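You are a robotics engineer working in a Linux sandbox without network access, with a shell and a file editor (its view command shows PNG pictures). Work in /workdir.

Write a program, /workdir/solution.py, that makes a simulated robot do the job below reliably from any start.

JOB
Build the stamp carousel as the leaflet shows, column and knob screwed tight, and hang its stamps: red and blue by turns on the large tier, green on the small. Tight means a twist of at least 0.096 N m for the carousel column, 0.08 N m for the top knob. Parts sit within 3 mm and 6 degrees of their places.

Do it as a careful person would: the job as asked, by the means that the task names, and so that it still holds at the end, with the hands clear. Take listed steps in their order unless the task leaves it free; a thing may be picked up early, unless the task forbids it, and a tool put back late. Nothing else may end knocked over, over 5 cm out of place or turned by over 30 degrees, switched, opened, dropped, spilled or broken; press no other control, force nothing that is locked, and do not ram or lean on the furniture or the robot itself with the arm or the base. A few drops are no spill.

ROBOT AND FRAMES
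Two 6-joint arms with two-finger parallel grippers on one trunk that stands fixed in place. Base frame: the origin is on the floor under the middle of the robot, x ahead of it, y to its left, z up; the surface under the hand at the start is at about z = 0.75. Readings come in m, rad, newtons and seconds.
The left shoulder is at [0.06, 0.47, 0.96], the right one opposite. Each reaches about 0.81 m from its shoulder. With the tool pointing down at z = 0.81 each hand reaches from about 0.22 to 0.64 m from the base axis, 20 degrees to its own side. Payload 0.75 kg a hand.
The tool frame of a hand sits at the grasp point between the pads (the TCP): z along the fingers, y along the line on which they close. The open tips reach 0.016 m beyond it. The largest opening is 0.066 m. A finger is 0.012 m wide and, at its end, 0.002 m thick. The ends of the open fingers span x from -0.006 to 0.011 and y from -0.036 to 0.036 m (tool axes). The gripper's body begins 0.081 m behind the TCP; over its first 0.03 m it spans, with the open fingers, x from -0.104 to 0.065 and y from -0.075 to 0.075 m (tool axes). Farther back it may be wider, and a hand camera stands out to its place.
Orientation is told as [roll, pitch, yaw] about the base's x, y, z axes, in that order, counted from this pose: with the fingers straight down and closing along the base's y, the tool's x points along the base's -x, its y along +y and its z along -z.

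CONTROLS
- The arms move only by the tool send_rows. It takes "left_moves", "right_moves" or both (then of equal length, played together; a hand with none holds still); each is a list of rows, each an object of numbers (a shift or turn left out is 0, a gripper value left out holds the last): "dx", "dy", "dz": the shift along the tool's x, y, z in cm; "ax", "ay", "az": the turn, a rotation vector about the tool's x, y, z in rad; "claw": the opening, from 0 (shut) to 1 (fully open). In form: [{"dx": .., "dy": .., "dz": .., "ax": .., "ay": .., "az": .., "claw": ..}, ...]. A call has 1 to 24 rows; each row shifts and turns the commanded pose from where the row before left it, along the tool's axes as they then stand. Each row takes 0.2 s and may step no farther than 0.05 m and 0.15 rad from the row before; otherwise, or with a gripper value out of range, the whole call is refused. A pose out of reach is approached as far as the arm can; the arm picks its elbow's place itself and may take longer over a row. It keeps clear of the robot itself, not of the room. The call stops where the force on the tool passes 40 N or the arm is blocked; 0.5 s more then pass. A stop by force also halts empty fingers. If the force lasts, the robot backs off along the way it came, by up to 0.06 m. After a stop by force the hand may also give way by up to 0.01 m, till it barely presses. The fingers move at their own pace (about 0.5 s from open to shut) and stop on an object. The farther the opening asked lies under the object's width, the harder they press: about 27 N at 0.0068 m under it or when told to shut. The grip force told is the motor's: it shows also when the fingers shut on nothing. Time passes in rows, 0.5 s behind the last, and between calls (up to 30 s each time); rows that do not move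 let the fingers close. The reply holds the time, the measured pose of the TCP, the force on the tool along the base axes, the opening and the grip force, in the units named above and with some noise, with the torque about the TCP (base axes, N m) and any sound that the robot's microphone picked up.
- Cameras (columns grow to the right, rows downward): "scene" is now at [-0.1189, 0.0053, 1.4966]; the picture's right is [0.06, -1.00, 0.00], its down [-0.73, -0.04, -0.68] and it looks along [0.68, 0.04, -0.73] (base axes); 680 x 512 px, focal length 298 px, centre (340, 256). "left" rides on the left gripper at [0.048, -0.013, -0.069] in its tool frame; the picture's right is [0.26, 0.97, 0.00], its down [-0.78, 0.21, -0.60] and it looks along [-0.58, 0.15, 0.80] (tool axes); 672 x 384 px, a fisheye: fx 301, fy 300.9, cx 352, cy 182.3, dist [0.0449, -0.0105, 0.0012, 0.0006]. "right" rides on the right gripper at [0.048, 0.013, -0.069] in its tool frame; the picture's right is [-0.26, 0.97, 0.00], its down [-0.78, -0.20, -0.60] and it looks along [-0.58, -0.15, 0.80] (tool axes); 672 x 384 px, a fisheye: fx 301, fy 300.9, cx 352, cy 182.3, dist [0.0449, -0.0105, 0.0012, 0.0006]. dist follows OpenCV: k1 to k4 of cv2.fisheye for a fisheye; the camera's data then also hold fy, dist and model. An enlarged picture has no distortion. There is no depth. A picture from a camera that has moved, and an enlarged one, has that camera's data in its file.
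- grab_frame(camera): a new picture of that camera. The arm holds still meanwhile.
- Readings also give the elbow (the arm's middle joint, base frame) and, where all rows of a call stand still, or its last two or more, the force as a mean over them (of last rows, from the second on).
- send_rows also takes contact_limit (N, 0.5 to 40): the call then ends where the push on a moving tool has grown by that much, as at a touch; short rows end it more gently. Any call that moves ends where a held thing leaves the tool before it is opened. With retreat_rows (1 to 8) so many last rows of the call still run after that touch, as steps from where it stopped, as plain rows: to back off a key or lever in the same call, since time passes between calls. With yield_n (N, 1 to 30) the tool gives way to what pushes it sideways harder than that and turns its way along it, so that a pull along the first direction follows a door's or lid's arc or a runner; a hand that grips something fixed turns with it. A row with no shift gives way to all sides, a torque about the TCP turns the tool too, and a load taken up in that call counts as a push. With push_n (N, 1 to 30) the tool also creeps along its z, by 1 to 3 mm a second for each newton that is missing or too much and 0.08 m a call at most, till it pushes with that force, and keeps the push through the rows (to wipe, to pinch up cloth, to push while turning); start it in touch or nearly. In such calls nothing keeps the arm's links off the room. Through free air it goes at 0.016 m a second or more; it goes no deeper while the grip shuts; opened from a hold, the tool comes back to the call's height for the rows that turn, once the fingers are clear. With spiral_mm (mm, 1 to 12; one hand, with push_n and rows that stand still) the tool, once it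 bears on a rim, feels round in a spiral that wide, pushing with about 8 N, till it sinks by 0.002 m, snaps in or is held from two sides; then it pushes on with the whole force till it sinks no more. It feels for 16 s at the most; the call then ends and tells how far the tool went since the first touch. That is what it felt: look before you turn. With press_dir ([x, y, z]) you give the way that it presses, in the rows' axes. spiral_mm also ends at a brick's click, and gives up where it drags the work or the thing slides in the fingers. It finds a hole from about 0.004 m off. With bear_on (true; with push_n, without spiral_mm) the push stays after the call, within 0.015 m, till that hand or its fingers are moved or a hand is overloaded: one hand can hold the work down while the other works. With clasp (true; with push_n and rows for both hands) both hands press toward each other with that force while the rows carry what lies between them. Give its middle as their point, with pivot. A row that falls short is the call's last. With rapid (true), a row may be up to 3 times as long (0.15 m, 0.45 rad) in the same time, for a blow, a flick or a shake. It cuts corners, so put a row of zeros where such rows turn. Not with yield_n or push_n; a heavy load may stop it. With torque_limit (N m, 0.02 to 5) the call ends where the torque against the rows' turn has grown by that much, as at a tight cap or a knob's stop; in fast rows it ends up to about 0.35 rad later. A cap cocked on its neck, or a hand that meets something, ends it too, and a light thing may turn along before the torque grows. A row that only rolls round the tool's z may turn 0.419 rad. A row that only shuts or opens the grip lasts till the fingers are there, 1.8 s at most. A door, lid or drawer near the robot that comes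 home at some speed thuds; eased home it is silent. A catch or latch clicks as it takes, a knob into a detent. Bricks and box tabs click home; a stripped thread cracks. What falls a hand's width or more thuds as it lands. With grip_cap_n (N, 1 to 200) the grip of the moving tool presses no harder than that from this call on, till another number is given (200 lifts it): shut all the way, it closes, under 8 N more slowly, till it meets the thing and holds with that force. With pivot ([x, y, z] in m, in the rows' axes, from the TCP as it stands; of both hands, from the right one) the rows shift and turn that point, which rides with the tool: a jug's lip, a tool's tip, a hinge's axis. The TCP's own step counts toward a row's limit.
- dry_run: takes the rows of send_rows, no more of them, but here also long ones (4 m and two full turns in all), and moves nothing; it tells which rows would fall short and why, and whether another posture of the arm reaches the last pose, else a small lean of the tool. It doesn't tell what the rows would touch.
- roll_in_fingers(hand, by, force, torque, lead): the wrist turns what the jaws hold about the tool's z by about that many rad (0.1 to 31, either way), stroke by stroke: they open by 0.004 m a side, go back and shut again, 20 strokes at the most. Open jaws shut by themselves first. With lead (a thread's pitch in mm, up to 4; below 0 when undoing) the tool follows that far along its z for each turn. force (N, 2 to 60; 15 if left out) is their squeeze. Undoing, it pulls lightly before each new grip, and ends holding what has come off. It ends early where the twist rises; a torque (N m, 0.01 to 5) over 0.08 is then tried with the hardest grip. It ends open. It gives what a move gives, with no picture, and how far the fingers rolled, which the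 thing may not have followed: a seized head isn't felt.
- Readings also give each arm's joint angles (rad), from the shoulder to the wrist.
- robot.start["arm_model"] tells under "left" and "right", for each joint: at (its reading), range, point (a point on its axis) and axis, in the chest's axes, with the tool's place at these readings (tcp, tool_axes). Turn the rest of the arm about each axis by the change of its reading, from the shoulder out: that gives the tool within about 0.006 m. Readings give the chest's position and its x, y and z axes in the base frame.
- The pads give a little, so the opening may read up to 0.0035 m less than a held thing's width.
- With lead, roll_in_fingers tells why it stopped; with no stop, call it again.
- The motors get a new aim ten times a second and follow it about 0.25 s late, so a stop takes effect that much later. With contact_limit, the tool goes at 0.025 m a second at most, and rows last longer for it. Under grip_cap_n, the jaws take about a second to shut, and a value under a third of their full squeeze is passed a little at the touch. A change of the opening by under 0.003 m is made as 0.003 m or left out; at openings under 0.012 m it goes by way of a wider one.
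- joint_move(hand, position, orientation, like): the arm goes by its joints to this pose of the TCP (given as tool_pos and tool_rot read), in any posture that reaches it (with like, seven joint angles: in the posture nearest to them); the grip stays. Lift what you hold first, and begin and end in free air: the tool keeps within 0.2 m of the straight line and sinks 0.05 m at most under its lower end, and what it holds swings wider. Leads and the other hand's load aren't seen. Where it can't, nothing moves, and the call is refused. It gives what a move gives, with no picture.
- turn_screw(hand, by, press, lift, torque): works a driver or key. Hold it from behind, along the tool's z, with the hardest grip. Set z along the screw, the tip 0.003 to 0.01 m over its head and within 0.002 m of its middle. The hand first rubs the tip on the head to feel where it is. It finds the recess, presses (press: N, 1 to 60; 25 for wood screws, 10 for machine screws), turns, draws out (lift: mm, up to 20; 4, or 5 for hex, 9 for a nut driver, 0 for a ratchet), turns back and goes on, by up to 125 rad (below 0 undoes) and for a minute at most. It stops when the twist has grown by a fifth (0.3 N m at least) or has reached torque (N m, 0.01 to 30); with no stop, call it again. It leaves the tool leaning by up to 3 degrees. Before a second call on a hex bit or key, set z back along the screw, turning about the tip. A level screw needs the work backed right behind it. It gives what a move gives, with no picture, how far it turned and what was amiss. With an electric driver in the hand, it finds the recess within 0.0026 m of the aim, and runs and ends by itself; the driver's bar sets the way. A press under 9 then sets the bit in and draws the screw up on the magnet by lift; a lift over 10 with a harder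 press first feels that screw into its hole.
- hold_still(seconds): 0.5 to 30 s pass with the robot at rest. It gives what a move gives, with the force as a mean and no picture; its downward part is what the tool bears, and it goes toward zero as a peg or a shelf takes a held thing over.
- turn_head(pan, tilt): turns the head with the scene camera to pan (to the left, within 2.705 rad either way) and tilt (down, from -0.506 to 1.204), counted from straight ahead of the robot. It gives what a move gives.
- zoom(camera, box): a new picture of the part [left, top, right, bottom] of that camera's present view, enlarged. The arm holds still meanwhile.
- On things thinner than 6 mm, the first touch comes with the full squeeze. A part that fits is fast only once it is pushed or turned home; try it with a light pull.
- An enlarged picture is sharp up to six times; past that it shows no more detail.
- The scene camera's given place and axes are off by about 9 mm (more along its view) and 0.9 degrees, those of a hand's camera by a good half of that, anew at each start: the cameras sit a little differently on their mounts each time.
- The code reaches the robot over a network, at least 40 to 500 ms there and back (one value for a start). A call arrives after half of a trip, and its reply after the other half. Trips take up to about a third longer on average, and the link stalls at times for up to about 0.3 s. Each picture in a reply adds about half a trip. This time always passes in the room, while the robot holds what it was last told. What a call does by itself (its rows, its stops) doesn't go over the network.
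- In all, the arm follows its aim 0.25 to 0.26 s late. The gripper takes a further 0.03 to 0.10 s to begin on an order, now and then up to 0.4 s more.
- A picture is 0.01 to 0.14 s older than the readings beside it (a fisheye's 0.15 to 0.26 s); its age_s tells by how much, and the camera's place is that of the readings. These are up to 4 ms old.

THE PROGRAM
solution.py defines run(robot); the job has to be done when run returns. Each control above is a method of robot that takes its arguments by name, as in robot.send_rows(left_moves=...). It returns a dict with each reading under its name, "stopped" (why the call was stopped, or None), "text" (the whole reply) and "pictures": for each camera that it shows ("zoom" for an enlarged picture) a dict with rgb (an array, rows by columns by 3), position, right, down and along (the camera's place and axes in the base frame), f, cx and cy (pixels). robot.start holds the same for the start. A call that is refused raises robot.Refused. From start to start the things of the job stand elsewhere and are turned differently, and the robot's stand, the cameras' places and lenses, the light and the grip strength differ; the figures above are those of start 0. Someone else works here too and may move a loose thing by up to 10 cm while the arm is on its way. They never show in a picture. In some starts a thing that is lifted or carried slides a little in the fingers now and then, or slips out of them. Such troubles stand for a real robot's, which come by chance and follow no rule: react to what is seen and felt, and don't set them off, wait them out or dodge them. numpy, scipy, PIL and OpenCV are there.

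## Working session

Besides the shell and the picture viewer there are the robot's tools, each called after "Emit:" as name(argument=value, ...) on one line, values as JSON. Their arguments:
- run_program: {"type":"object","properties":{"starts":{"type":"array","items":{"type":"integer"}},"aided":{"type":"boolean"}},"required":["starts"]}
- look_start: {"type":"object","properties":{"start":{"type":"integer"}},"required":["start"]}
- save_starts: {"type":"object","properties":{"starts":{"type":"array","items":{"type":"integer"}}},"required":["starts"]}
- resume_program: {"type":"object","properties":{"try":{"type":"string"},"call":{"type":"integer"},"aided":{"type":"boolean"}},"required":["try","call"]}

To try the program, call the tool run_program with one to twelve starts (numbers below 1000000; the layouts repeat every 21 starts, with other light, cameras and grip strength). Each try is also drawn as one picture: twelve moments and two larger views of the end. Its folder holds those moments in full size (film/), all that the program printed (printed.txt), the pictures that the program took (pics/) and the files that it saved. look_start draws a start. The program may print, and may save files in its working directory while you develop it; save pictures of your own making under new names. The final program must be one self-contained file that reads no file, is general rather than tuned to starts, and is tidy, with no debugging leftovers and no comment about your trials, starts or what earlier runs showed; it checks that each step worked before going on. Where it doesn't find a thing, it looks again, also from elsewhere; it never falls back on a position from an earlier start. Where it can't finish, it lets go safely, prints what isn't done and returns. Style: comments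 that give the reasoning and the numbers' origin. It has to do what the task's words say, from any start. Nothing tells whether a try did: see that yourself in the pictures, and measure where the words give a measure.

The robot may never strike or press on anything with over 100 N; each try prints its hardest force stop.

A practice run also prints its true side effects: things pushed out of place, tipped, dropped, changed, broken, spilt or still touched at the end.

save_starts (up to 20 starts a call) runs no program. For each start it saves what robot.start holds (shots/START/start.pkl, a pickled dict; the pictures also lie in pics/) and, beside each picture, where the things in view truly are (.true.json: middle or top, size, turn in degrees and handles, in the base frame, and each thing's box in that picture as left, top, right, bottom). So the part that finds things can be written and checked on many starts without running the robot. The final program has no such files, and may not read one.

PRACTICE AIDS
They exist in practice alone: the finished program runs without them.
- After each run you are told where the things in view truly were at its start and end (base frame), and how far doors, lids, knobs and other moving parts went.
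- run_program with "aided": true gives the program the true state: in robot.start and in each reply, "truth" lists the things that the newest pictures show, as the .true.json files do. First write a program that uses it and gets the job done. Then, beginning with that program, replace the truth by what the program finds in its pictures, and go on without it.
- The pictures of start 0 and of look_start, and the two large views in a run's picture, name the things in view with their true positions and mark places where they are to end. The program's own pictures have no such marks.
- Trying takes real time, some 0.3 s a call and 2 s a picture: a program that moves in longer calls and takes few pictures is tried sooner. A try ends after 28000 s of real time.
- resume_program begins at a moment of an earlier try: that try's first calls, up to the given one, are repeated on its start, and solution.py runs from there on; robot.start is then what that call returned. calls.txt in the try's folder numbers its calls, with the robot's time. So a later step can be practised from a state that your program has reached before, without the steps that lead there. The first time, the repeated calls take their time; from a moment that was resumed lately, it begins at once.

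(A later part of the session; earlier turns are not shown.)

Emit:
run_program(starts=[20,2122,4204,6306,8411,10514,12615,14717,16818,18900,21010,23102])

```text
start 20: the program ran to its end; ended at 2089 s after 879 calls; force stops 0; side effects: none; picture: runs/026_start20/film.png
truly, at the start (base frame, m): brass bush middle [0.278, 0.232, 0.755], turned 78.0 degrees; brass bush middle [0.39, 0.315, 0.767], turned -90.0 degrees; spacer sleeve middle [0.558, 0.564, 0.775], turned -92.0 degrees; large tier middle [0.401, 0.45, 0.771], turned -68.0 degrees; small tier middle [0.511, 0.338, 0.77], turned -45.0 degrees; red round stamp middle [0.394, -0.006, 0.795], turned 49.0 degrees; blue round stamp middle [0.323, 0.073, 0.795], turned 21.0 degrees; red round stamp middle [0.475, -0.058, 0.795], turned -90.0 degrees; blue round stamp middle [0.43, -0.117, 0.795], turned -44.0 degrees; red round stamp middle [0.354, -0.2, 0.783], turned 125.0 degrees; blue round stamp middle [0.475, 0.0, 0.795], turned -90.0 degrees; red round stamp middle [0.343, 0.0, 0.795], turned -90.0 degrees; blue round stamp middle [0.409, -0.058, 0.795], turned -90.0 degrees; green round stamp middle [0.489, 0.062, 0.795], turned 47.0 degrees; green round stamp middle [0.307, -0.073, 0.795], turned 84.0 degrees; green round stamp middle [0.475, -0.116, 0.795], turned -90.0 degrees
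truly, at the end (base frame, m): brass bush middle [0.433, 0.206, 0.923], turned -171.0 degrees; spacer sleeve middle [0.434, 0.206, 0.876], turned -172.0 degrees; large tier middle [0.434, 0.205, 0.841], turned 9.0 degrees; small tier middle [0.433, 0.205, 0.909], turned 99.0 degrees; red round stamp middle [0.423, 0.276, 0.821], turned -17.0 degrees; blue round stamp middle [0.49, 0.164, 0.821], turned 106.0 degrees; red round stamp middle [0.502, 0.217, 0.821], turned 81.0 degrees; blue round stamp middle [0.377, 0.246, 0.821], turned 40.0 degrees; red round stamp middle [0.445, 0.137, 0.821], turned 126.0 degrees; blue round stamp middle [0.392, 0.149, 0.821], turned 99.0 degrees; red round stamp middle [0.364, 0.194, 0.821], turned -80.0 degrees; blue round stamp middle [0.476, 0.262, 0.821], turned 23.0 degrees; green round stamp middle [0.426, 0.249, 0.89], turned 7.0 degrees; green round stamp middle [0.439, 0.161, 0.89], turned -84.0 degrees; green round stamp middle [0.39, 0.2, 0.89], turned 24.0 degrees; green round stamp middle [0.477, 0.211, 0.89], turned 51.0 degrees
Mishap: the left arm was stopped on its way.
The carousel is built and hung.

start 2122: the program ran to its end; ended at 2403 s after 896 calls; force stops 0; side effects: none; picture: runs/026_start2122/film.png
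truly, at the start (base frame, m): brass bush middle [0.337, 0.168, 0.767], turned -90.0 degrees; brass bush middle [0.39, 0.165, 0.767], turned -90.0 degrees; spacer sleeve middle [0.547, 0.418, 0.775], turned 84.0 degrees; large tier middle [0.401, 0.3, 0.771], turned -68.0 degrees; small tier middle [0.511, 0.188, 0.77], turned -45.0 degrees; red round stamp middle [0.409, -0.15, 0.795], turned -90.0 degrees; blue round stamp middle [0.351, -0.076, 0.795], turned -81.0 degrees; red round stamp middle [0.521, -0.197, 0.795], turned 49.0 degrees; blue round stamp middle [0.402, -0.308, 0.783], turned -98.0 degrees; red round stamp middle [0.333, -0.317, 0.783], turned -62.0 degrees; blue round stamp middle [0.452, -0.176, 0.795], turned 162.0 degrees; red round stamp middle [0.361, -0.149, 0.795], turned 147.0 degrees; blue round stamp middle [0.409, -0.208, 0.795], turned -90.0 degrees; green round stamp middle [0.492, -0.129, 0.795], turned -105.0 degrees; green round stamp middle [0.343, -0.208, 0.795], turned -90.0 degrees; green round stamp middle [0.502, -0.313, 0.783], turned -136.0 degrees
truly, at the end (base frame, m): brass bush middle [0.429, 0.052, 0.923], turned -9.0 degrees; spacer sleeve middle [0.428, 0.052, 0.876], turned 18.0 degrees; large tier middle [0.428, 0.052, 0.841], turned 105.0 degrees; small tier middle [0.428, 0.052, 0.909], turned 105.0 degrees; red round stamp middle [0.446, -0.016, 0.821], turned 30.0 degrees; blue round stamp middle [0.489, 0.018, 0.821], turned 100.0 degrees; red round stamp middle [0.361, 0.034, 0.821], turned 4.0 degrees; blue round stamp middle [0.394, -0.008, 0.821], turned -144.0 degrees; red round stamp middle [0.41, 0.119, 0.821], turned 102.0 degrees; blue round stamp middle [0.369, 0.088, 0.821], turned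 56.0 degrees; red round stamp middle [0.496, 0.069, 0.821], turned -153.0 degrees; blue round stamp middle [0.463, 0.113, 0.821], turned 47.0 degrees; green round stamp middle [0.471, 0.064, 0.89], turned 60.0 degrees; green round stamp middle [0.386, 0.042, 0.89], turned 177.0 degrees; green round stamp middle [0.441, 0.01, 0.89], turned -107.0 degrees; green round stamp middle [0.417, 0.094, 0.89], turned -178.0 degrees
The carousel is built and hung.

start 4204: the program ran to its end; ended at 2221 s after 875 calls; force stops 0; side effects: none; picture: runs/026_start4204/film.png
truly, at the start (base frame, m): brass bush middle [0.261, 0.168, 0.767], turned 93.0 degrees; brass bush middle [0.34, 0.265, 0.767], turned -90.0 degrees; spacer sleeve middle [0.526, 0.547, 0.775], turned 4.0 degrees; large tier middle [0.351, 0.4, 0.771], turned -68.0 degrees; small tier middle [0.461, 0.288, 0.77], turned -45.0 degrees; red round stamp middle [0.359, -0.05, 0.795], turned -90.0 degrees; blue round stamp middle [0.261, 0.028, 0.795], turned -40.0 degrees; red round stamp middle [0.457, -0.114, 0.795], turned 88.0 degrees; blue round stamp middle [0.336, -0.252, 0.783], turned -62.0 degrees; red round stamp middle [0.27, -0.247, 0.762], turned 3.0 degrees; blue round stamp middle [0.425, -0.05, 0.795], turned -90.0 degrees; red round stamp middle [0.305, -0.059, 0.795], turned 0.0 degrees; blue round stamp middle [0.359, -0.108, 0.795], turned -90.0 degrees; green round stamp middle [0.425, 0.008, 0.795], turned -90.0 degrees; green round stamp middle [0.293, -0.108, 0.795], turned -90.0 degrees; green round stamp middle [0.403, -0.155, 0.795], turned 10.0 degrees
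truly, at the end (base frame, m): brass bush middle [0.378, 0.151, 0.923], turned -173.0 degrees; spacer sleeve middle [0.378, 0.151, 0.876], turned -180.0 degrees; large tier middle [0.378, 0.151, 0.841], turned -162.0 degrees; small tier middle [0.378, 0.151, 0.909], turned -71.0 degrees; red round stamp middle [0.4, 0.085, 0.821], turned -108.0 degrees; blue round stamp middle [0.316, 0.185, 0.821], turned 153.0 degrees; red round stamp middle [0.312, 0.13, 0.821], turned 17.0 degrees; blue round stamp middle [0.347, 0.089, 0.821], turned -105.0 degrees; red round stamp middle [0.357, 0.218, 0.821], turned -62.0 degrees; blue round stamp middle [0.411, 0.213, 0.821], turned 83.0 degrees; red round stamp middle [0.444, 0.173, 0.821], turned -148.0 degrees; blue round stamp middle [0.44, 0.12, 0.821], turned -43.0 degrees; green round stamp middle [0.336, 0.136, 0.89], turned -116.0 degrees; green round stamp middle [0.419, 0.164, 0.89], turned -179.0 degrees; green round stamp middle [0.392, 0.108, 0.89], turned -19.0 degrees; green round stamp middle [0.363, 0.192, 0.89], turned 149.0 degrees
Mishap: the sleeve has swung in the fingers.
The carousel is built and hung.

start 6306: the program ran to its end; ended at 2037 s after 928 calls; force stops 0; side effects: none; picture: runs/026_start6306/film.png
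truly, at the start (base frame, m): brass bush middle [0.44, -0.049, 0.767], turned -16.0 degrees; brass bush middle [0.39, 0.215, 0.767], turned -90.0 degrees; spacer sleeve middle [0.568, 0.467, 0.775], turned 29.0 degrees; large tier middle [0.401, 0.35, 0.771], turned -68.0 degrees; small tier middle [0.511, 0.238, 0.77], turned -45.0 degrees; red round stamp middle [0.409, -0.1, 0.795], turned -90.0 degrees; blue round stamp middle [0.343, -0.042, 0.795], turned -90.0 degrees; red round stamp middle [0.475, -0.158, 0.795], turned -90.0 degrees; blue round stamp middle [0.413, -0.287, 0.783], turned -163.0 degrees; red round stamp middle [0.369, -0.314, 0.783], turned 165.0 degrees; blue round stamp middle [0.475, -0.1, 0.795], turned -90.0 degrees; red round stamp middle [0.365, -0.111, 0.795], turned -108.0 degrees; blue round stamp middle [0.388, -0.19, 0.795], turned -2.0 degrees; green round stamp middle [0.495, -0.06, 0.795], turned 3.0 degrees; green round stamp middle [0.333, -0.165, 0.795], turned -3.0 degrees; green round stamp middle [0.465, -0.307, 0.762], turned -174.0 degrees
truly, at the end (base frame, m): brass bush middle [0.427, 0.101, 0.923], turned 55.0 degrees; spacer sleeve middle [0.427, 0.101, 0.876], turned -24.0 degrees; large tier middle [0.427, 0.102, 0.841], turned -166.0 degrees; small tier middle [0.427, 0.101, 0.909], turned 104.0 degrees; red round stamp middle [0.445, 0.033, 0.821], turned 28.0 degrees; blue round stamp middle [0.463, 0.162, 0.821], turned 149.0 degrees; red round stamp middle [0.36, 0.084, 0.821], turned -175.0 degrees; blue round stamp middle [0.392, 0.041, 0.821], turned 149.0 degrees; red round stamp middle [0.495, 0.119, 0.821], turned -127.0 degrees; blue round stamp middle [0.487, 0.066, 0.821], turned -30.0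 degrees; red round stamp middle [0.411, 0.169, 0.821], turned -63.0 degrees; blue round stamp middle [0.368, 0.137, 0.821], turned -153.0 degrees; green round stamp middle [0.416, 0.144, 0.89], turned 179.0 degrees; green round stamp middle [0.385, 0.09, 0.89], turned -128.0 degrees; green round stamp middle [0.438, 0.059, 0.89], turned -5.0 degrees; green round stamp middle [0.47, 0.112, 0.89], turned -101.0 degrees
The carousel is built and hung.

start 8411: the program ran to its end; ended at 2406 s after 987 calls; force stops 0; side effects: none; picture: runs/026_start8411/film.png
truly, at the start (base frame, m): brass bush middle [0.323, 0.166, 0.767], turned -130.0 degrees; brass bush middle [0.39, 0.265, 0.767], turned -90.0 degrees; spacer sleeve middle [0.541, 0.527, 0.775], turned 63.0 degrees; large tier middle [0.401, 0.4, 0.771], turned -68.0 degrees; small tier middle [0.511, 0.288, 0.77], turned -45.0 degrees; red round stamp middle [0.409, -0.05, 0.795], turned -90.0 degrees; blue round stamp middle [0.343, 0.008, 0.795], turned -90.0 degrees; red round stamp middle [0.455, -0.076, 0.795], turned 177.0 degrees; blue round stamp middle [0.394, -0.209, 0.783], turned 128.0 degrees; red round stamp middle [0.364, -0.258, 0.783], turned 36.0 degrees; blue round stamp middle [0.512, -0.048, 0.795], turned 166.0 degrees; red round stamp middle [0.343, -0.05, 0.795], turned -90.0 degrees; blue round stamp middle [0.409, -0.108, 0.795], turned -90.0 degrees; green round stamp middle [0.475, 0.008, 0.795], turned -90.0 degrees; green round stamp middle [0.343, -0.108, 0.795], turned -90.0 degrees; green round stamp middle [0.503, -0.21, 0.783], turned 47.0 degrees
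truly, at the end (base frame, m): brass bush middle [0.42, 0.156, 0.923], turned -88.0 degrees; spacer sleeve middle [0.421, 0.156, 0.876], turned 135.0 degrees; large tier middle [0.421, 0.156, 0.841], turned 56.0 degrees; small tier middle [0.42, 0.156, 0.909], turned 14.0 degrees; red round stamp middle [0.491, 0.169, 0.821], turned 108.0 degrees; blue round stamp middle [0.46, 0.214, 0.821], turned 133.0 degrees; red round stamp middle [0.352, 0.142, 0.821], turned -158.0 degrees; blue round stamp middle [0.382, 0.098, 0.821], turned -145.0 degrees; red round stamp middle [0.408, 0.225, 0.821], turned 17.0 degrees; blue round stamp middle [0.362, 0.195, 0.821], turned 72.0 degrees; red round stamp middle [0.435, 0.088, 0.821], turned 26.0 degrees; blue round stamp middle [0.479, 0.118, 0.821], turned 70.0 degrees; green round stamp middle [0.409, 0.199, 0.89], turned -166.0 degrees; green round stamp middle [0.463, 0.166, 0.89], turned 144.0 degrees; green round stamp middle [0.43, 0.113, 0.89], turned -179.0 degrees; green round stamp middle [0.376, 0.146, 0.89], turned -119.0 degrees
Mishap: the sleeve isn't on its seat.
The carousel is built and hung.

start 10514: the program ran to its end; ended at 2310 s after 932 calls; force stops 0; side effects: none; picture: runs/026_start10514/film.png
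truly, at the start (base frame, m): brass bush middle [0.546, 0.18, 0.767], turned 51.0 degrees; brass bush middle [0.39, 0.315, 0.767], turned -90.0 degrees; spacer sleeve middle [0.577, 0.558, 0.775], turned 76.0 degrees; large tier middle [0.401, 0.45, 0.771], turned -68.0 degrees; small tier middle [0.511, 0.338, 0.77], turned -45.0 degrees; red round stamp middle [0.409, 0.0, 0.795], turned -90.0 degrees; blue round stamp middle [0.311, 0.057, 0.795], turned 115.0 degrees; red round stamp middle [0.464, -0.068, 0.795], turned 56.0 degrees; blue round stamp middle [0.409, -0.116, 0.795], turned -90.0 degrees; red round stamp middle [0.31, -0.127, 0.795], turned 164.0 degrees; blue round stamp middle [0.52, -0.001, 0.795], turned -37.0 degrees; red round stamp middle [0.343, 0.0, 0.795], turned -90.0 degrees; blue round stamp middle [0.409, -0.058, 0.795], turned -90.0 degrees; green round stamp middle [0.475, 0.058, 0.795], turned -90.0 degrees; green round stamp middle [0.357, -0.066, 0.795], turned 127.0 degrees; green round stamp middle [0.428, -0.179, 0.783], turned -90.0 degrees
truly, at the end (base frame, m): brass bush middle [0.423, 0.198, 0.923], turned -112.0 degrees; large tier middle [0.423, 0.198, 0.841], turned 149.0 degrees; small tier middle [0.423, 0.198, 0.909], turned 13.0 degrees; red round stamp middle [0.405, 0.267, 0.821], turned -166.0 degrees; blue round stamp middle [0.459, 0.259, 0.821], turned -20.0 degrees; red round stamp middle [0.352, 0.18, 0.821], turned -18.0 degrees; blue round stamp middle [0.387, 0.137, 0.821], turned -15.0 degrees; red round stamp middle [0.491, 0.214, 0.821], turned 16.0 degrees; blue round stamp middle [0.483, 0.162, 0.821], turned 130.0 degrees; red round stamp middle [0.439, 0.13, 0.821], turned -2.0 degrees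; blue round stamp middle [0.361, 0.235, 0.821], turned -121.0 degrees; green round stamp middle [0.466, 0.208, 0.89], turned 132.0 degrees; green round stamp middle [0.432, 0.155, 0.89], turned -87.0 degrees; green round stamp middle [0.381, 0.187, 0.89], turned -24.0 degrees; green round stamp middle [0.413, 0.24, 0.89], turned -94.0 degrees; carousel column middle [0.423, 0.197, 0.862], turned -55.0 degrees
The carousel is built and hung.

start 12615: the program ran to its end; ended at 1847 s after 833 calls; force stops 0; side effects: none; picture: runs/026_start12615/film.png
truly, at the start (base frame, m): brass bush middle [0.307, 0.16, 0.767], turned -93.0 degrees; brass bush middle [0.39, 0.165, 0.767], turned -90.0 degrees; spacer sleeve middle [0.58, 0.406, 0.775], turned 175.0 degrees; large tier middle [0.401, 0.3, 0.771], turned -68.0 degrees; small tier middle [0.511, 0.188, 0.77], turned -45.0 degrees; red round stamp middle [0.393, -0.176, 0.795], turned -13.0 degrees; blue round stamp middle [0.343, -0.092, 0.795], turned -90.0 degrees; red round stamp middle [0.513, -0.201, 0.795], turned 98.0 degrees; blue round stamp middle [0.393, -0.271, 0.795], turned 125.0 degrees; red round stamp middle [0.333, -0.313, 0.783], turned 159.0 degrees; blue round stamp middle [0.475, -0.15, 0.795], turned -90.0 degrees; red round stamp middle [0.343, -0.15, 0.795], turned -90.0 degrees; blue round stamp middle [0.432, -0.223, 0.795], turned 84.0 degrees; green round stamp middle [0.486, -0.08, 0.795], turned -5.0 degrees; green round stamp middle [0.33, -0.193, 0.795], turned 74.0 degrees; green round stamp middle [0.486, -0.35, 0.783], turned -23.0 degrees
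truly, at the end (base frame, m): brass bush middle [0.423, 0.052, 0.923], turned 10.0 degrees; brass bush middle [0.423, 0.052, 0.827], turned 165.0 degrees; spacer sleeve middle [0.424, 0.051, 0.876], turned 163.0 degrees; large tier middle [0.424, 0.052, 0.841], turned -174.0 degrees; small tier middle [0.423, 0.052, 0.909], turned 97.0 degrees; red round stamp middle [0.43, -0.018, 0.821], turned -23.0 degrees; blue round stamp middle [0.38, -0.002, 0.821], turned -51.0 degrees; red round stamp middle [0.354, 0.045, 0.821], turned 105.0 degrees; blue round stamp middle [0.477, 0.008, 0.821], turned -49.0 degrees; red round stamp middle [0.417, 0.121, 0.821], turned 117.0 degrees; blue round stamp middle [0.467, 0.107, 0.821], turned 66.0 degrees; red round stamp middle [0.493, 0.059, 0.821], turned -10.0 degrees; blue round stamp middle [0.37, 0.097, 0.821], turned 73.0 degrees; green round stamp middle [0.418, 0.096, 0.89], turned -173.0 degrees; green round stamp middle [0.429, 0.009, 0.89], turned -170.0 degrees; green round stamp middle [0.38, 0.048, 0.89], turned -2.0 degrees
Mishap: the left arm was stopped on its way.
The carousel is built and hung.

start 14717: the program ran to its end; ended at 2219 s after 885 calls; force stops 0; side effects: none; picture: runs/026_start14717/film.png
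truly, at the start (base frame, m): brass bush middle [0.32, 0.169, 0.767], turned -180.0 degrees; brass bush middle [0.39, 0.315, 0.767], turned -90.0 degrees; spacer sleeve middle [0.561, 0.462, 0.787], turned -15.0 degrees; large tier middle [0.401, 0.45, 0.771], turned -68.0 degrees; small tier middle [0.511, 0.338, 0.77], turned -45.0 degrees; red round stamp middle [0.409, 0.0, 0.795], turned -90.0 degrees; blue round stamp middle [0.325, 0.068, 0.795], turned -39.0 degrees; red round stamp middle [0.475, -0.058, 0.795], turned -90.0 degrees; blue round stamp middle [0.456, -0.181, 0.783], turned -20.0 degrees; red round stamp middle [0.333, -0.101, 0.795], turned -49.0 degrees; blue round stamp middle [0.475, 0.0, 0.795], turned -90.0 degrees; red round stamp middle [0.363, -0.012, 0.795], turned 58.0 degrees; blue round stamp middle [0.409, -0.058, 0.795], turned -90.0 degrees; green round stamp middle [0.507, 0.069, 0.795], turned 73.0 degrees; green round stamp middle [0.343, -0.058, 0.795], turned -90.0 degrees; green round stamp middle [0.475, -0.116, 0.795], turned -90.0 degrees
truly, at the end (base frame, m): brass bush middle [0.421, 0.199, 0.923], turned 15.0 degrees; spacer sleeve middle [0.421, 0.199, 0.876], turned 117.0 degrees; large tier middle [0.421, 0.199, 0.841], turned 149.0 degrees; small tier middle [0.421, 0.2, 0.909], turned -168.0 degrees; red round stamp middle [0.352, 0.183, 0.821], turned -91.0 degrees; blue round stamp middle [0.459, 0.26, 0.821], turned 95.0 degrees; red round stamp middle [0.404, 0.267, 0.821], turned -123.0 degrees; blue round stamp middle [0.385, 0.14, 0.821], turned 71.0 degrees; red round stamp middle [0.439, 0.132, 0.821], turned -51.0 degrees; blue round stamp middle [0.36, 0.237, 0.821], turned -136.0 degrees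; red round stamp middle [0.489, 0.217, 0.821], turned -30.0 degrees; blue round stamp middle [0.481, 0.163, 0.821], turned 59.0 degrees; green round stamp middle [0.464, 0.208, 0.89], turned -95.0 degrees; green round stamp middle [0.413, 0.243, 0.89], turned -78.0 degrees; green round stamp middle [0.431, 0.156, 0.89], turned -12.0 degrees; green round stamp middle [0.378, 0.19, 0.89], turned -98.0 degrees
The carousel is built and hung.

start 16818: the program ran to its end; ended at 2310 s after 900 calls; force stops 0; side effects: rack stamp is still touched; picture: runs/026_start16818/film.png
truly, at the start (base frame, m): brass bush middle [0.237, 0.168, 0.767], turned -90.0 degrees; brass bush middle [0.29, 0.165, 0.767], turned -90.0 degrees; spacer sleeve middle [0.464, 0.305, 0.787], turned 148.0 degrees; large tier middle [0.301, 0.3, 0.771], turned -68.0 degrees; small tier middle [0.411, 0.188, 0.77], turned -45.0 degrees; red round stamp middle [0.309, -0.15, 0.795], turned -90.0 degrees; blue round stamp middle [0.259, -0.093, 0.795], turned -3.0 degrees; red round stamp middle [0.375, -0.208, 0.795], turned -90.0 degrees; blue round stamp middle [0.346, -0.36, 0.783], turned 103.0 degrees; red round stamp middle [0.285, -0.318, 0.783], turned 69.0 degrees; blue round stamp middle [0.393, -0.164, 0.795], turned 145.0 degrees; red round stamp middle [0.243, -0.15, 0.795], turned -90.0 degrees; blue round stamp middle [0.309, -0.208, 0.795], turned -90.0 degrees; green round stamp middle [0.375, -0.092, 0.795], turned -90.0 degrees; green round stamp middle [0.252, -0.242, 0.795], turned -101.0 degrees; green round stamp middle [0.404, -0.273, 0.795], turned -62.0 degrees
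truly, at the end (base frame, m): brass bush middle [0.33, 0.051, 0.923], turned -84.0 degrees; spacer sleeve middle [0.33, 0.051, 0.876], turned -126.0 degrees; large tier middle [0.33, 0.051, 0.841], turned -72.0 degrees; small tier middle [0.33, 0.051, 0.909], turned 4.0 degrees; red round stamp middle [0.264, 0.031, 0.821], turned -164.0 degrees; blue round stamp middle [0.393, 0.019, 0.821], turned -166.0 degrees; red round stamp middle [0.353, -0.015, 0.821], turned -57.0 degrees; red round stamp middle [0.396, 0.074, 0.821], turned 164.0 degrees; blue round stamp middle [0.363, 0.113, 0.821], turned -75.0 degrees; red round stamp middle [0.308, 0.117, 0.821], turned -57.0 degrees; blue round stamp middle [0.268, 0.083, 0.821], turned 109.0 degrees; green round stamp middle [0.375, -0.092, 0.795], turned -90.0 degrees; green round stamp middle [0.252, -0.242, 0.795], turned -101.0 degrees; green round stamp middle [0.404, -0.273, 0.795], turned -62.0 degrees; green round stamp middle [0.309, -0.092, 0.795], turned -90.0 degrees; carousel column middle [0.33, 0.051, 0.862], turned -62.0 degrees
Mishap: the right arm was stopped on its way.
Mishap: the right arm was stopped on its way.
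Mishap: the blue stamp isn't to be seen in the fingers.
Mishap: the blue stamp isn't to be seen in the fingers.
Mishap: the blue stamp isn't to be seen in the fingers.
Mishap: the blue stamp isn't to be seen in the fingers.
Mishap: the right arm was stopped on its way.
Mishap: the blue stamp can't be got at.
Not done: hang a blue stamp; hang a green stamp; hang a green stamp; hang a green stamp; hang a green stamp.

start 18900: the program ran to its end; ended at 2217 s after 927 calls; force stops 0; side effects: none; picture: runs/026_start18900/film.png
truly, at the start (base frame, m): brass bush middle [0.319, 0.189, 0.767], turned -79.0 degrees; brass bush middle [0.39, 0.265, 0.767], turned -90.0 degrees; spacer sleeve middle [0.54, 0.4, 0.787], turned -90.0 degrees; large tier middle [0.401, 0.4, 0.771], turned -68.0 degrees; small tier middle [0.511, 0.288, 0.77], turned -45.0 degrees; red round stamp middle [0.409, -0.05, 0.795], turned -90.0 degrees; blue round stamp middle [0.361, 0.005, 0.795], turned 112.0 degrees; red round stamp middle [0.455, -0.097, 0.795], turned 135.0 degrees; blue round stamp middle [0.395, -0.181, 0.795], turned -170.0 degrees; red round stamp middle [0.351, -0.253, 0.783], turned 72.0 degrees; blue round stamp middle [0.511, -0.067, 0.795], turned -142.0 degrees; red round stamp middle [0.343, -0.05, 0.795], turned -90.0 degrees; blue round stamp middle [0.406, -0.124, 0.795], turned -92.0 degrees; green round stamp middle [0.475, 0.008, 0.795], turned -90.0 degrees; green round stamp middle [0.343, -0.108, 0.795], turned -90.0 degrees; green round stamp middle [0.501, -0.255, 0.762], turned 5.0 degrees
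truly, at the end (base frame, m): brass bush middle [0.432, 0.149, 0.923], turned 146.0 degrees; spacer sleeve middle [0.433, 0.149, 0.876], turned 51.0 degrees; large tier middle [0.433, 0.149, 0.841], turned 98.0 degrees; small tier middle [0.432, 0.149, 0.909], turned 98.0 degrees; red round stamp middle [0.424, 0.218, 0.821], turned 83.0 degrees; blue round stamp middle [0.475, 0.206, 0.821], turned -15.0 degrees; red round stamp middle [0.442, 0.08, 0.821], turned -138.0 degrees; blue round stamp middle [0.39, 0.093, 0.821], turned 138.0 degrees; red round stamp middle [0.504, 0.157, 0.821], turned 103.0 degrees; blue round stamp middle [0.489, 0.107, 0.821], turned -45.0 degrees; red round stamp middle [0.363, 0.139, 0.821], turned 142.0 degrees; blue round stamp middle [0.377, 0.19, 0.821], turned 139.0 degrees; green round stamp middle [0.389, 0.142, 0.89], turned -83.0 degrees; green round stamp middle [0.427, 0.192, 0.89], turned -164.0 degrees; green round stamp middle [0.438, 0.105, 0.89], turned 102.0 degrees; green round stamp middle [0.475, 0.154, 0.89], turned 173.0 degrees
Mishap: the knob isn't where it was.
The carousel is built and hung.

start 21010: the program ran to its end; ended at 2363 s after 981 calls; force stops 0; side effects: none; picture: runs/026_start21010/film.png
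truly, at the start (base frame, m): brass bush middle [0.267, 0.118, 0.767], turned 142.0 degrees; brass bush middle [0.34, 0.315, 0.767], turned -90.0 degrees; spacer sleeve middle [0.498, 0.473, 0.787], turned -111.0 degrees; large tier middle [0.351, 0.45, 0.771], turned -68.0 degrees; small tier middle [0.461, 0.338, 0.77], turned -45.0 degrees; red round stamp middle [0.359, 0.0, 0.795], turned -90.0 degrees; blue round stamp middle [0.293, 0.058, 0.795], turned -90.0 degrees; red round stamp middle [0.43, -0.084, 0.795], turned -22.0 degrees; blue round stamp middle [0.36, -0.192, 0.762], turned 2.0 degrees; red round stamp middle [0.281, -0.103, 0.795], turned 88.0 degrees; blue round stamp middle [0.467, -0.004, 0.795], turned 177.0 degrees; red round stamp middle [0.293, 0.0, 0.795], turned -90.0 degrees; blue round stamp middle [0.359, -0.058, 0.795], turned -90.0 degrees; green round stamp middle [0.425, 0.058, 0.795], turned -90.0 degrees; green round stamp middle [0.293, -0.058, 0.795], turned -90.0 degrees; green round stamp middle [0.41, -0.177, 0.783], turned 135.0 degrees
truly, at the end (base frame, m): brass bush middle [0.382, 0.202, 0.923], turned 103.0 degrees; spacer sleeve middle [0.382, 0.202, 0.876], turned 124.0 degrees; large tier middle [0.382, 0.202, 0.841], turned -167.0 degrees; small tier middle [0.382, 0.202, 0.909], turned 103.0 degrees; red round stamp middle [0.399, 0.135, 0.821], turned -76.0 degrees; blue round stamp middle [0.441, 0.164, 0.821], turned 27.0 degrees; red round stamp middle [0.314, 0.186, 0.821], turned -111.0 degrees; blue round stamp middle [0.345, 0.143, 0.821], turned 122.0 degrees; red round stamp middle [0.449, 0.219, 0.821], turned 148.0 degrees; blue round stamp middle [0.323, 0.24, 0.821], turned 70.0 degrees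; red round stamp middle [0.365, 0.27, 0.821], turned 108.0 degrees; blue round stamp middle [0.42, 0.262, 0.821], turned 45.0 degrees; green round stamp middle [0.427, 0.211, 0.89], turned 148.0 degrees; green round stamp middle [0.391, 0.159, 0.89], turned 87.0 degrees; green round stamp middle [0.34, 0.191, 0.89], turned 58.0 degrees; green round stamp middle [0.372, 0.244, 0.89], turned -64.0 degrees
Mishap: the left arm was stopped on its way.
Mishap: the green stamp doesn't hang in its fork.
The carousel is built and hung.

start 23102: the program ran to its end; ended at 2050 s after 855 calls; force stops 0; side effects: none; picture: runs/026_start23102/film.png
truly, at the start (base frame, m): brass bush middle [0.294, 0.278, 0.759], turned 92.0 degrees; brass bush middle [0.39, 0.315, 0.767], turned -90.0 degrees; spacer sleeve middle [0.538, 0.589, 0.775], turned 88.0 degrees; large tier middle [0.401, 0.45, 0.771], turned -68.0 degrees; small tier middle [0.511, 0.338, 0.77], turned -45.0 degrees; red round stamp middle [0.409, 0.0, 0.795], turned -90.0 degrees; blue round stamp middle [0.32, 0.044, 0.795], turned 136.0 degrees; red round stamp middle [0.504, -0.068, 0.795], turned -115.0 degrees; blue round stamp middle [0.443, -0.167, 0.783], turned -119.0 degrees; red round stamp middle [0.322, -0.102, 0.795], turned -90.0 degrees; blue round stamp middle [0.475, 0.0, 0.795], turned -90.0 degrees; red round stamp middle [0.348, -0.007, 0.795], turned 17.0 degrees; blue round stamp middle [0.432, -0.085, 0.795], turned 176.0 degrees; green round stamp middle [0.512, 0.048, 0.795], turned -136.0 degrees; green round stamp middle [0.311, -0.058, 0.795], turned 154.0 degrees; green round stamp middle [0.518, -0.125, 0.795], turned -159.0 degrees
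truly, at the end (base frame, m): brass bush middle [0.418, 0.207, 0.923], turned 156.0 degrees; spacer sleeve middle [0.418, 0.207, 0.876], turned 159.0 degrees; large tier middle [0.418, 0.208, 0.841], turned 9.0 degrees; small tier middle [0.418, 0.207, 0.909], turned -82.0 degrees; red round stamp middle [0.489, 0.219, 0.821], turned 125.0 degrees; blue round stamp middle [0.46, 0.263, 0.821], turned 68.0 degrees; red round stamp middle [0.406, 0.276, 0.821], turned 176.0 degrees; blue round stamp middle [0.377, 0.151, 0.821], turned -35.0 degrees; red round stamp middle [0.349, 0.197, 0.821], turned 158.0 degrees; blue round stamp middle [0.362, 0.249, 0.821], turned -141.0 degrees; red round stamp middle [0.429, 0.138, 0.821], turned 131.0 degrees; blue round stamp middle [0.473, 0.165, 0.821], turned 68.0 degrees; green round stamp middle [0.412, 0.251, 0.89], turned -171.0 degrees; green round stamp middle [0.462, 0.213, 0.89], turned 48.0 degrees; green round stamp middle [0.375, 0.201, 0.89], turned -118.0 degrees; green round stamp middle [0.423, 0.164, 0.89], turned -53.0 degrees
Mishap: the bush rests otherwise than thought.
The carousel is built and hung.
```

```bash
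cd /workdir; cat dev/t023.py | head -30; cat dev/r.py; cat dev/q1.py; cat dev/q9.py
```

```text
import numpy as np
D={
21:((.429,.157),[(.449,.091),(.46,.22),(.407,.224),(.396,.095),(.495,.177),(.491,.125),(.362,.137),(.367,.19),(.386,.145),(.415,.199),(.44,.115),(.47,.168)],-117,-74),
23:((.423,.2),[(.407,.269),(.483,.164),(.44,.132),(.386,.141),(.491,.215),(.46,.262),(.355,.185),(.364,.237),(.411,.242),(.466,.211),(.381,.189),(.435,.158)],-77,-164),
26:((.439,.016),[(.454,-.052),(.381,.055),(.37,.003),(.401,-.042),(.426,.084),(.477,.074),(.508,.029),(.497,-.024),(.482,.024),(.396,.008),(.449,-.027),(.431,.059)],-78,101),
28:((.321,.102),[(.255,.083),(.382,.069),(.3,.17),(.288,.041),(.388,.123),(.355,.165),(.343,.036),(.258,.135),(.309,.144),(.334,.061),(.279,.092),(.364,.115)],107,16),
29:((.43,.055),[(.446,-.013),(.468,.114),(.361,.041),(.393,-.004),(.499,.069),(.49,.018),(.415,.124),(.371,.094),(.473,.064),(.388,.047),(.439,.012),(.422,.101)],-78,101),
31:((.379,.202),[(.312,.181),(.317,.234),(.399,.136),(.347,.14),(.358,.269),(.412,.263),(.446,.222),(.44,.169),(.42,.214),(.391,.16),(.337,.189),(.366,.244)],-73,-163),
34:((.434,.048),[(.43,.118),(.486,.002),(.365,.045),(.387,-.003),(.507,.053),(.481,.099),(.439,-.022),(.382,.094),(.477,.051),(.438,.005),(.391,.046),(.43,.092)],-177,-86),
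37:((.368,.153),[(.436,.17),(.404,.214),(.386,.084),(.332,.091),(.352,.221),(.308,.189),(.301,.135),(.429,.115),(.357,.197),(.41,.162),(.379,.111),(.325,.143)],-31,-76),
40:((.381,.05),[(.405,-.015),(.318,.081),(.316,.026),(.35,-.013),(.358,.115),(.411,.113),(.447,.073),(.444,.019),(.37,.091),(.34,.036),(.424,.062),(.394,.007)],-71,106),
45:((.384,.146),[(.451,.167),(.322,.18),(.405,.08),(.352,.085),(.365,.214),(.419,.208),(.317,.126),(.445,.113),(.426,.161),(.398,.105),(.342,.132),(.37,.19)],61,-71),
51:((.422,.053),[(.412,.123),(.464,.109),(.353,.045),(.379,-.002),(.491,.062),(.476,.01),(.432,-.017),(.366,.095),(.414,.097),(.429,.01),(.378,.047),(.467,.061)],-173,9),
54:((.326,.106),[(.299,.17),(.389,.077),(.352,.041),(.297,.041),(.391,.133),(.353,.171),(.261,.081),(.26,.133),(.285,.089),(.343,.066),(.365,.123),(.308,.146)],-23,-67)}
for s,(c,P,a,b) in D.items():
    P=np.array(P)*1e3; c=np.array(c)*1e3
    R=np.r_[[70]*8,[44]*4]
    for _ in range(5):
        d=P-c; r=np.linalg.norm(d,axis=1); e=r-R; w=1/(1+(e/1.)**2)
        c=c+np.linalg.lstsq(d/r[:,None]*w[:,None],e*w,rcond=None)[0]
    ang=np.degrees(np.arctan2(d[:,1],d[:,0]))
    red=np.angle(np.exp(4j*np.radians(ang[0:8:2])).mean())/4; gr=np.angle(np.exp(4j*np.radians(ang[8:])).mean())/4; bl=np.angle(np.exp(4j*np.radians(ang[1:8:2])).mean())/4
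    w=lambda x:(np.degrees(x)+45)%90-45
    print(s,'out',e.round(1),'green-red %.1f blue-red %.1f'%(w(gr-red),w(bl-red)))
"""r.py RUN [first last]: summary of a run's log + montage of shown fits in /tmp/a.png"""
exec(open('/workdir/dev/lib.py').read())
L=load(sys.argv[1]); c0=int(sys.argv[2]) if len(sys.argv)>2 else 0; c1=int(sys.argv[3]) if len(sys.argv)>3 else 10**6
np.set_printoptions(precision=1,suppress=True,linewidth=220)
idx=[]
for l in L['log']:
    if not c0<=l['call']<=c1: continue
    if l['tag']=='sink' and l['radius']<.002 and l['miss'][2]>-.003 and 'V' not in os.environ: continue
    t=l['tag']; h=f"c{l['call']} t{l['t']:.0f}"
    if t=='fit' and l['what'] not in('board','fingers'): idx.append(l['n'])
    if t in('resting','held'):
        k=KINDS[l['name'].replace(' SLID','')]; g=k.grip*EZ
        print(h,t,l['name'],f"{l['score']:.2f} {l['seen']:.2f}",'grip',apply(l['now'],g)*1e3,'d',(apply(l['now'],g)-apply(l['was'],g))*1e3,'rot',np.degrees(twist_between(l['was'],l['now'])[3:]))
    elif t=='stack': print(h,t,f"{l['score']:.2f} {l['seen']:.2f}",l['now'][:3,3]*1e3)
    elif t=='gripped': print(h,t,l['name'],f"gap {l['gap']*1e3:.1f}",'miss',l['miss']*1e3)
    elif t=='where': print(h,l['what'],l['p'],'tilt',np.degrees(l['axis'][:2]),'f',np.array(l['f']),'tq',l['tq'],f"gap {l['gap']*1e3:.1f}",l['stopped'] or '',' | '.join(x for x in l['text'].split('\n') if not x.startswith(('t:','left_','right_','chest','head pan','left joints','right joints'))))
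    elif t=='sink': print(h,f"sink {l['drop']*1e3:.0f} r{l['radius']*1e3:.1f}",l['miss']*1e3)
    elif t=='plan': print(h,'plan',l['name'],l['arm'],f"{l['cost']:.1f}",'' if l['hold'] is None else f"lean {np.degrees(np.arctan2(-l['hold'][0,2],-l['hold'][2,2])):.0f}")
    elif t=='state': print(h,'STATE',l['label'])
    elif t=='crash': print(h,l['text'][-90:].strip())
    elif t=='say': print(h,l['text'])
idx=idx[-24:]
if idx: shown(L,idx,cols=min(4,len(idx)) if len(idx)<=12 else 6,scale=1 if len(idx)<=12 else 0.75)
exec(open('/workdir/dev/lib.py').read())
np.set_printoptions(precision=1,suppress=True,linewidth=220)
for s in (21,23,26,28,29,31,34,37,40,45,51,54):
    L=load(f'023_start{s}')
    outs=[l['text'][4:] for l in L['log'] if l['tag']=='say' and l['text'].startswith('out ')]
    print(s,'out',' '.join(outs))
    for l in L['log']:
        if l['tag']=='say' and l['text'].startswith('TROUBLE'): print('   ',l['call'],l['text'][:200])
        if l['tag']=='call' and (l['reply'].get('stopped') or 'out of reach' in l['reply'].get('text','')):
            print('   ',l['call'],l['name'],l['reply'].get('stopped'),[x for x in l['reply']['text'].split('\n') if not x.startswith(('t:','left_','right_','chest','head pan'))])
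exec(open('/workdir/dev/lib.py').read())
for d in sys.argv[1:]:
    L=load(d); S=[l['text'] for l in L['log'] if l['tag']=='say']
    hx=[s for s in S if s.startswith('hex')]; st=[s for s in S if s.startswith('stroke')]
    print(d[4:],'hex',len(hx),' '.join(hx[-1].split('twists')[1].split()[-5:]),'| knob',st[-1].split()[1],[' '.join(x.split('twists')[1].split('idle')[0].split()[-2:]) for x in st[-5:]])
```

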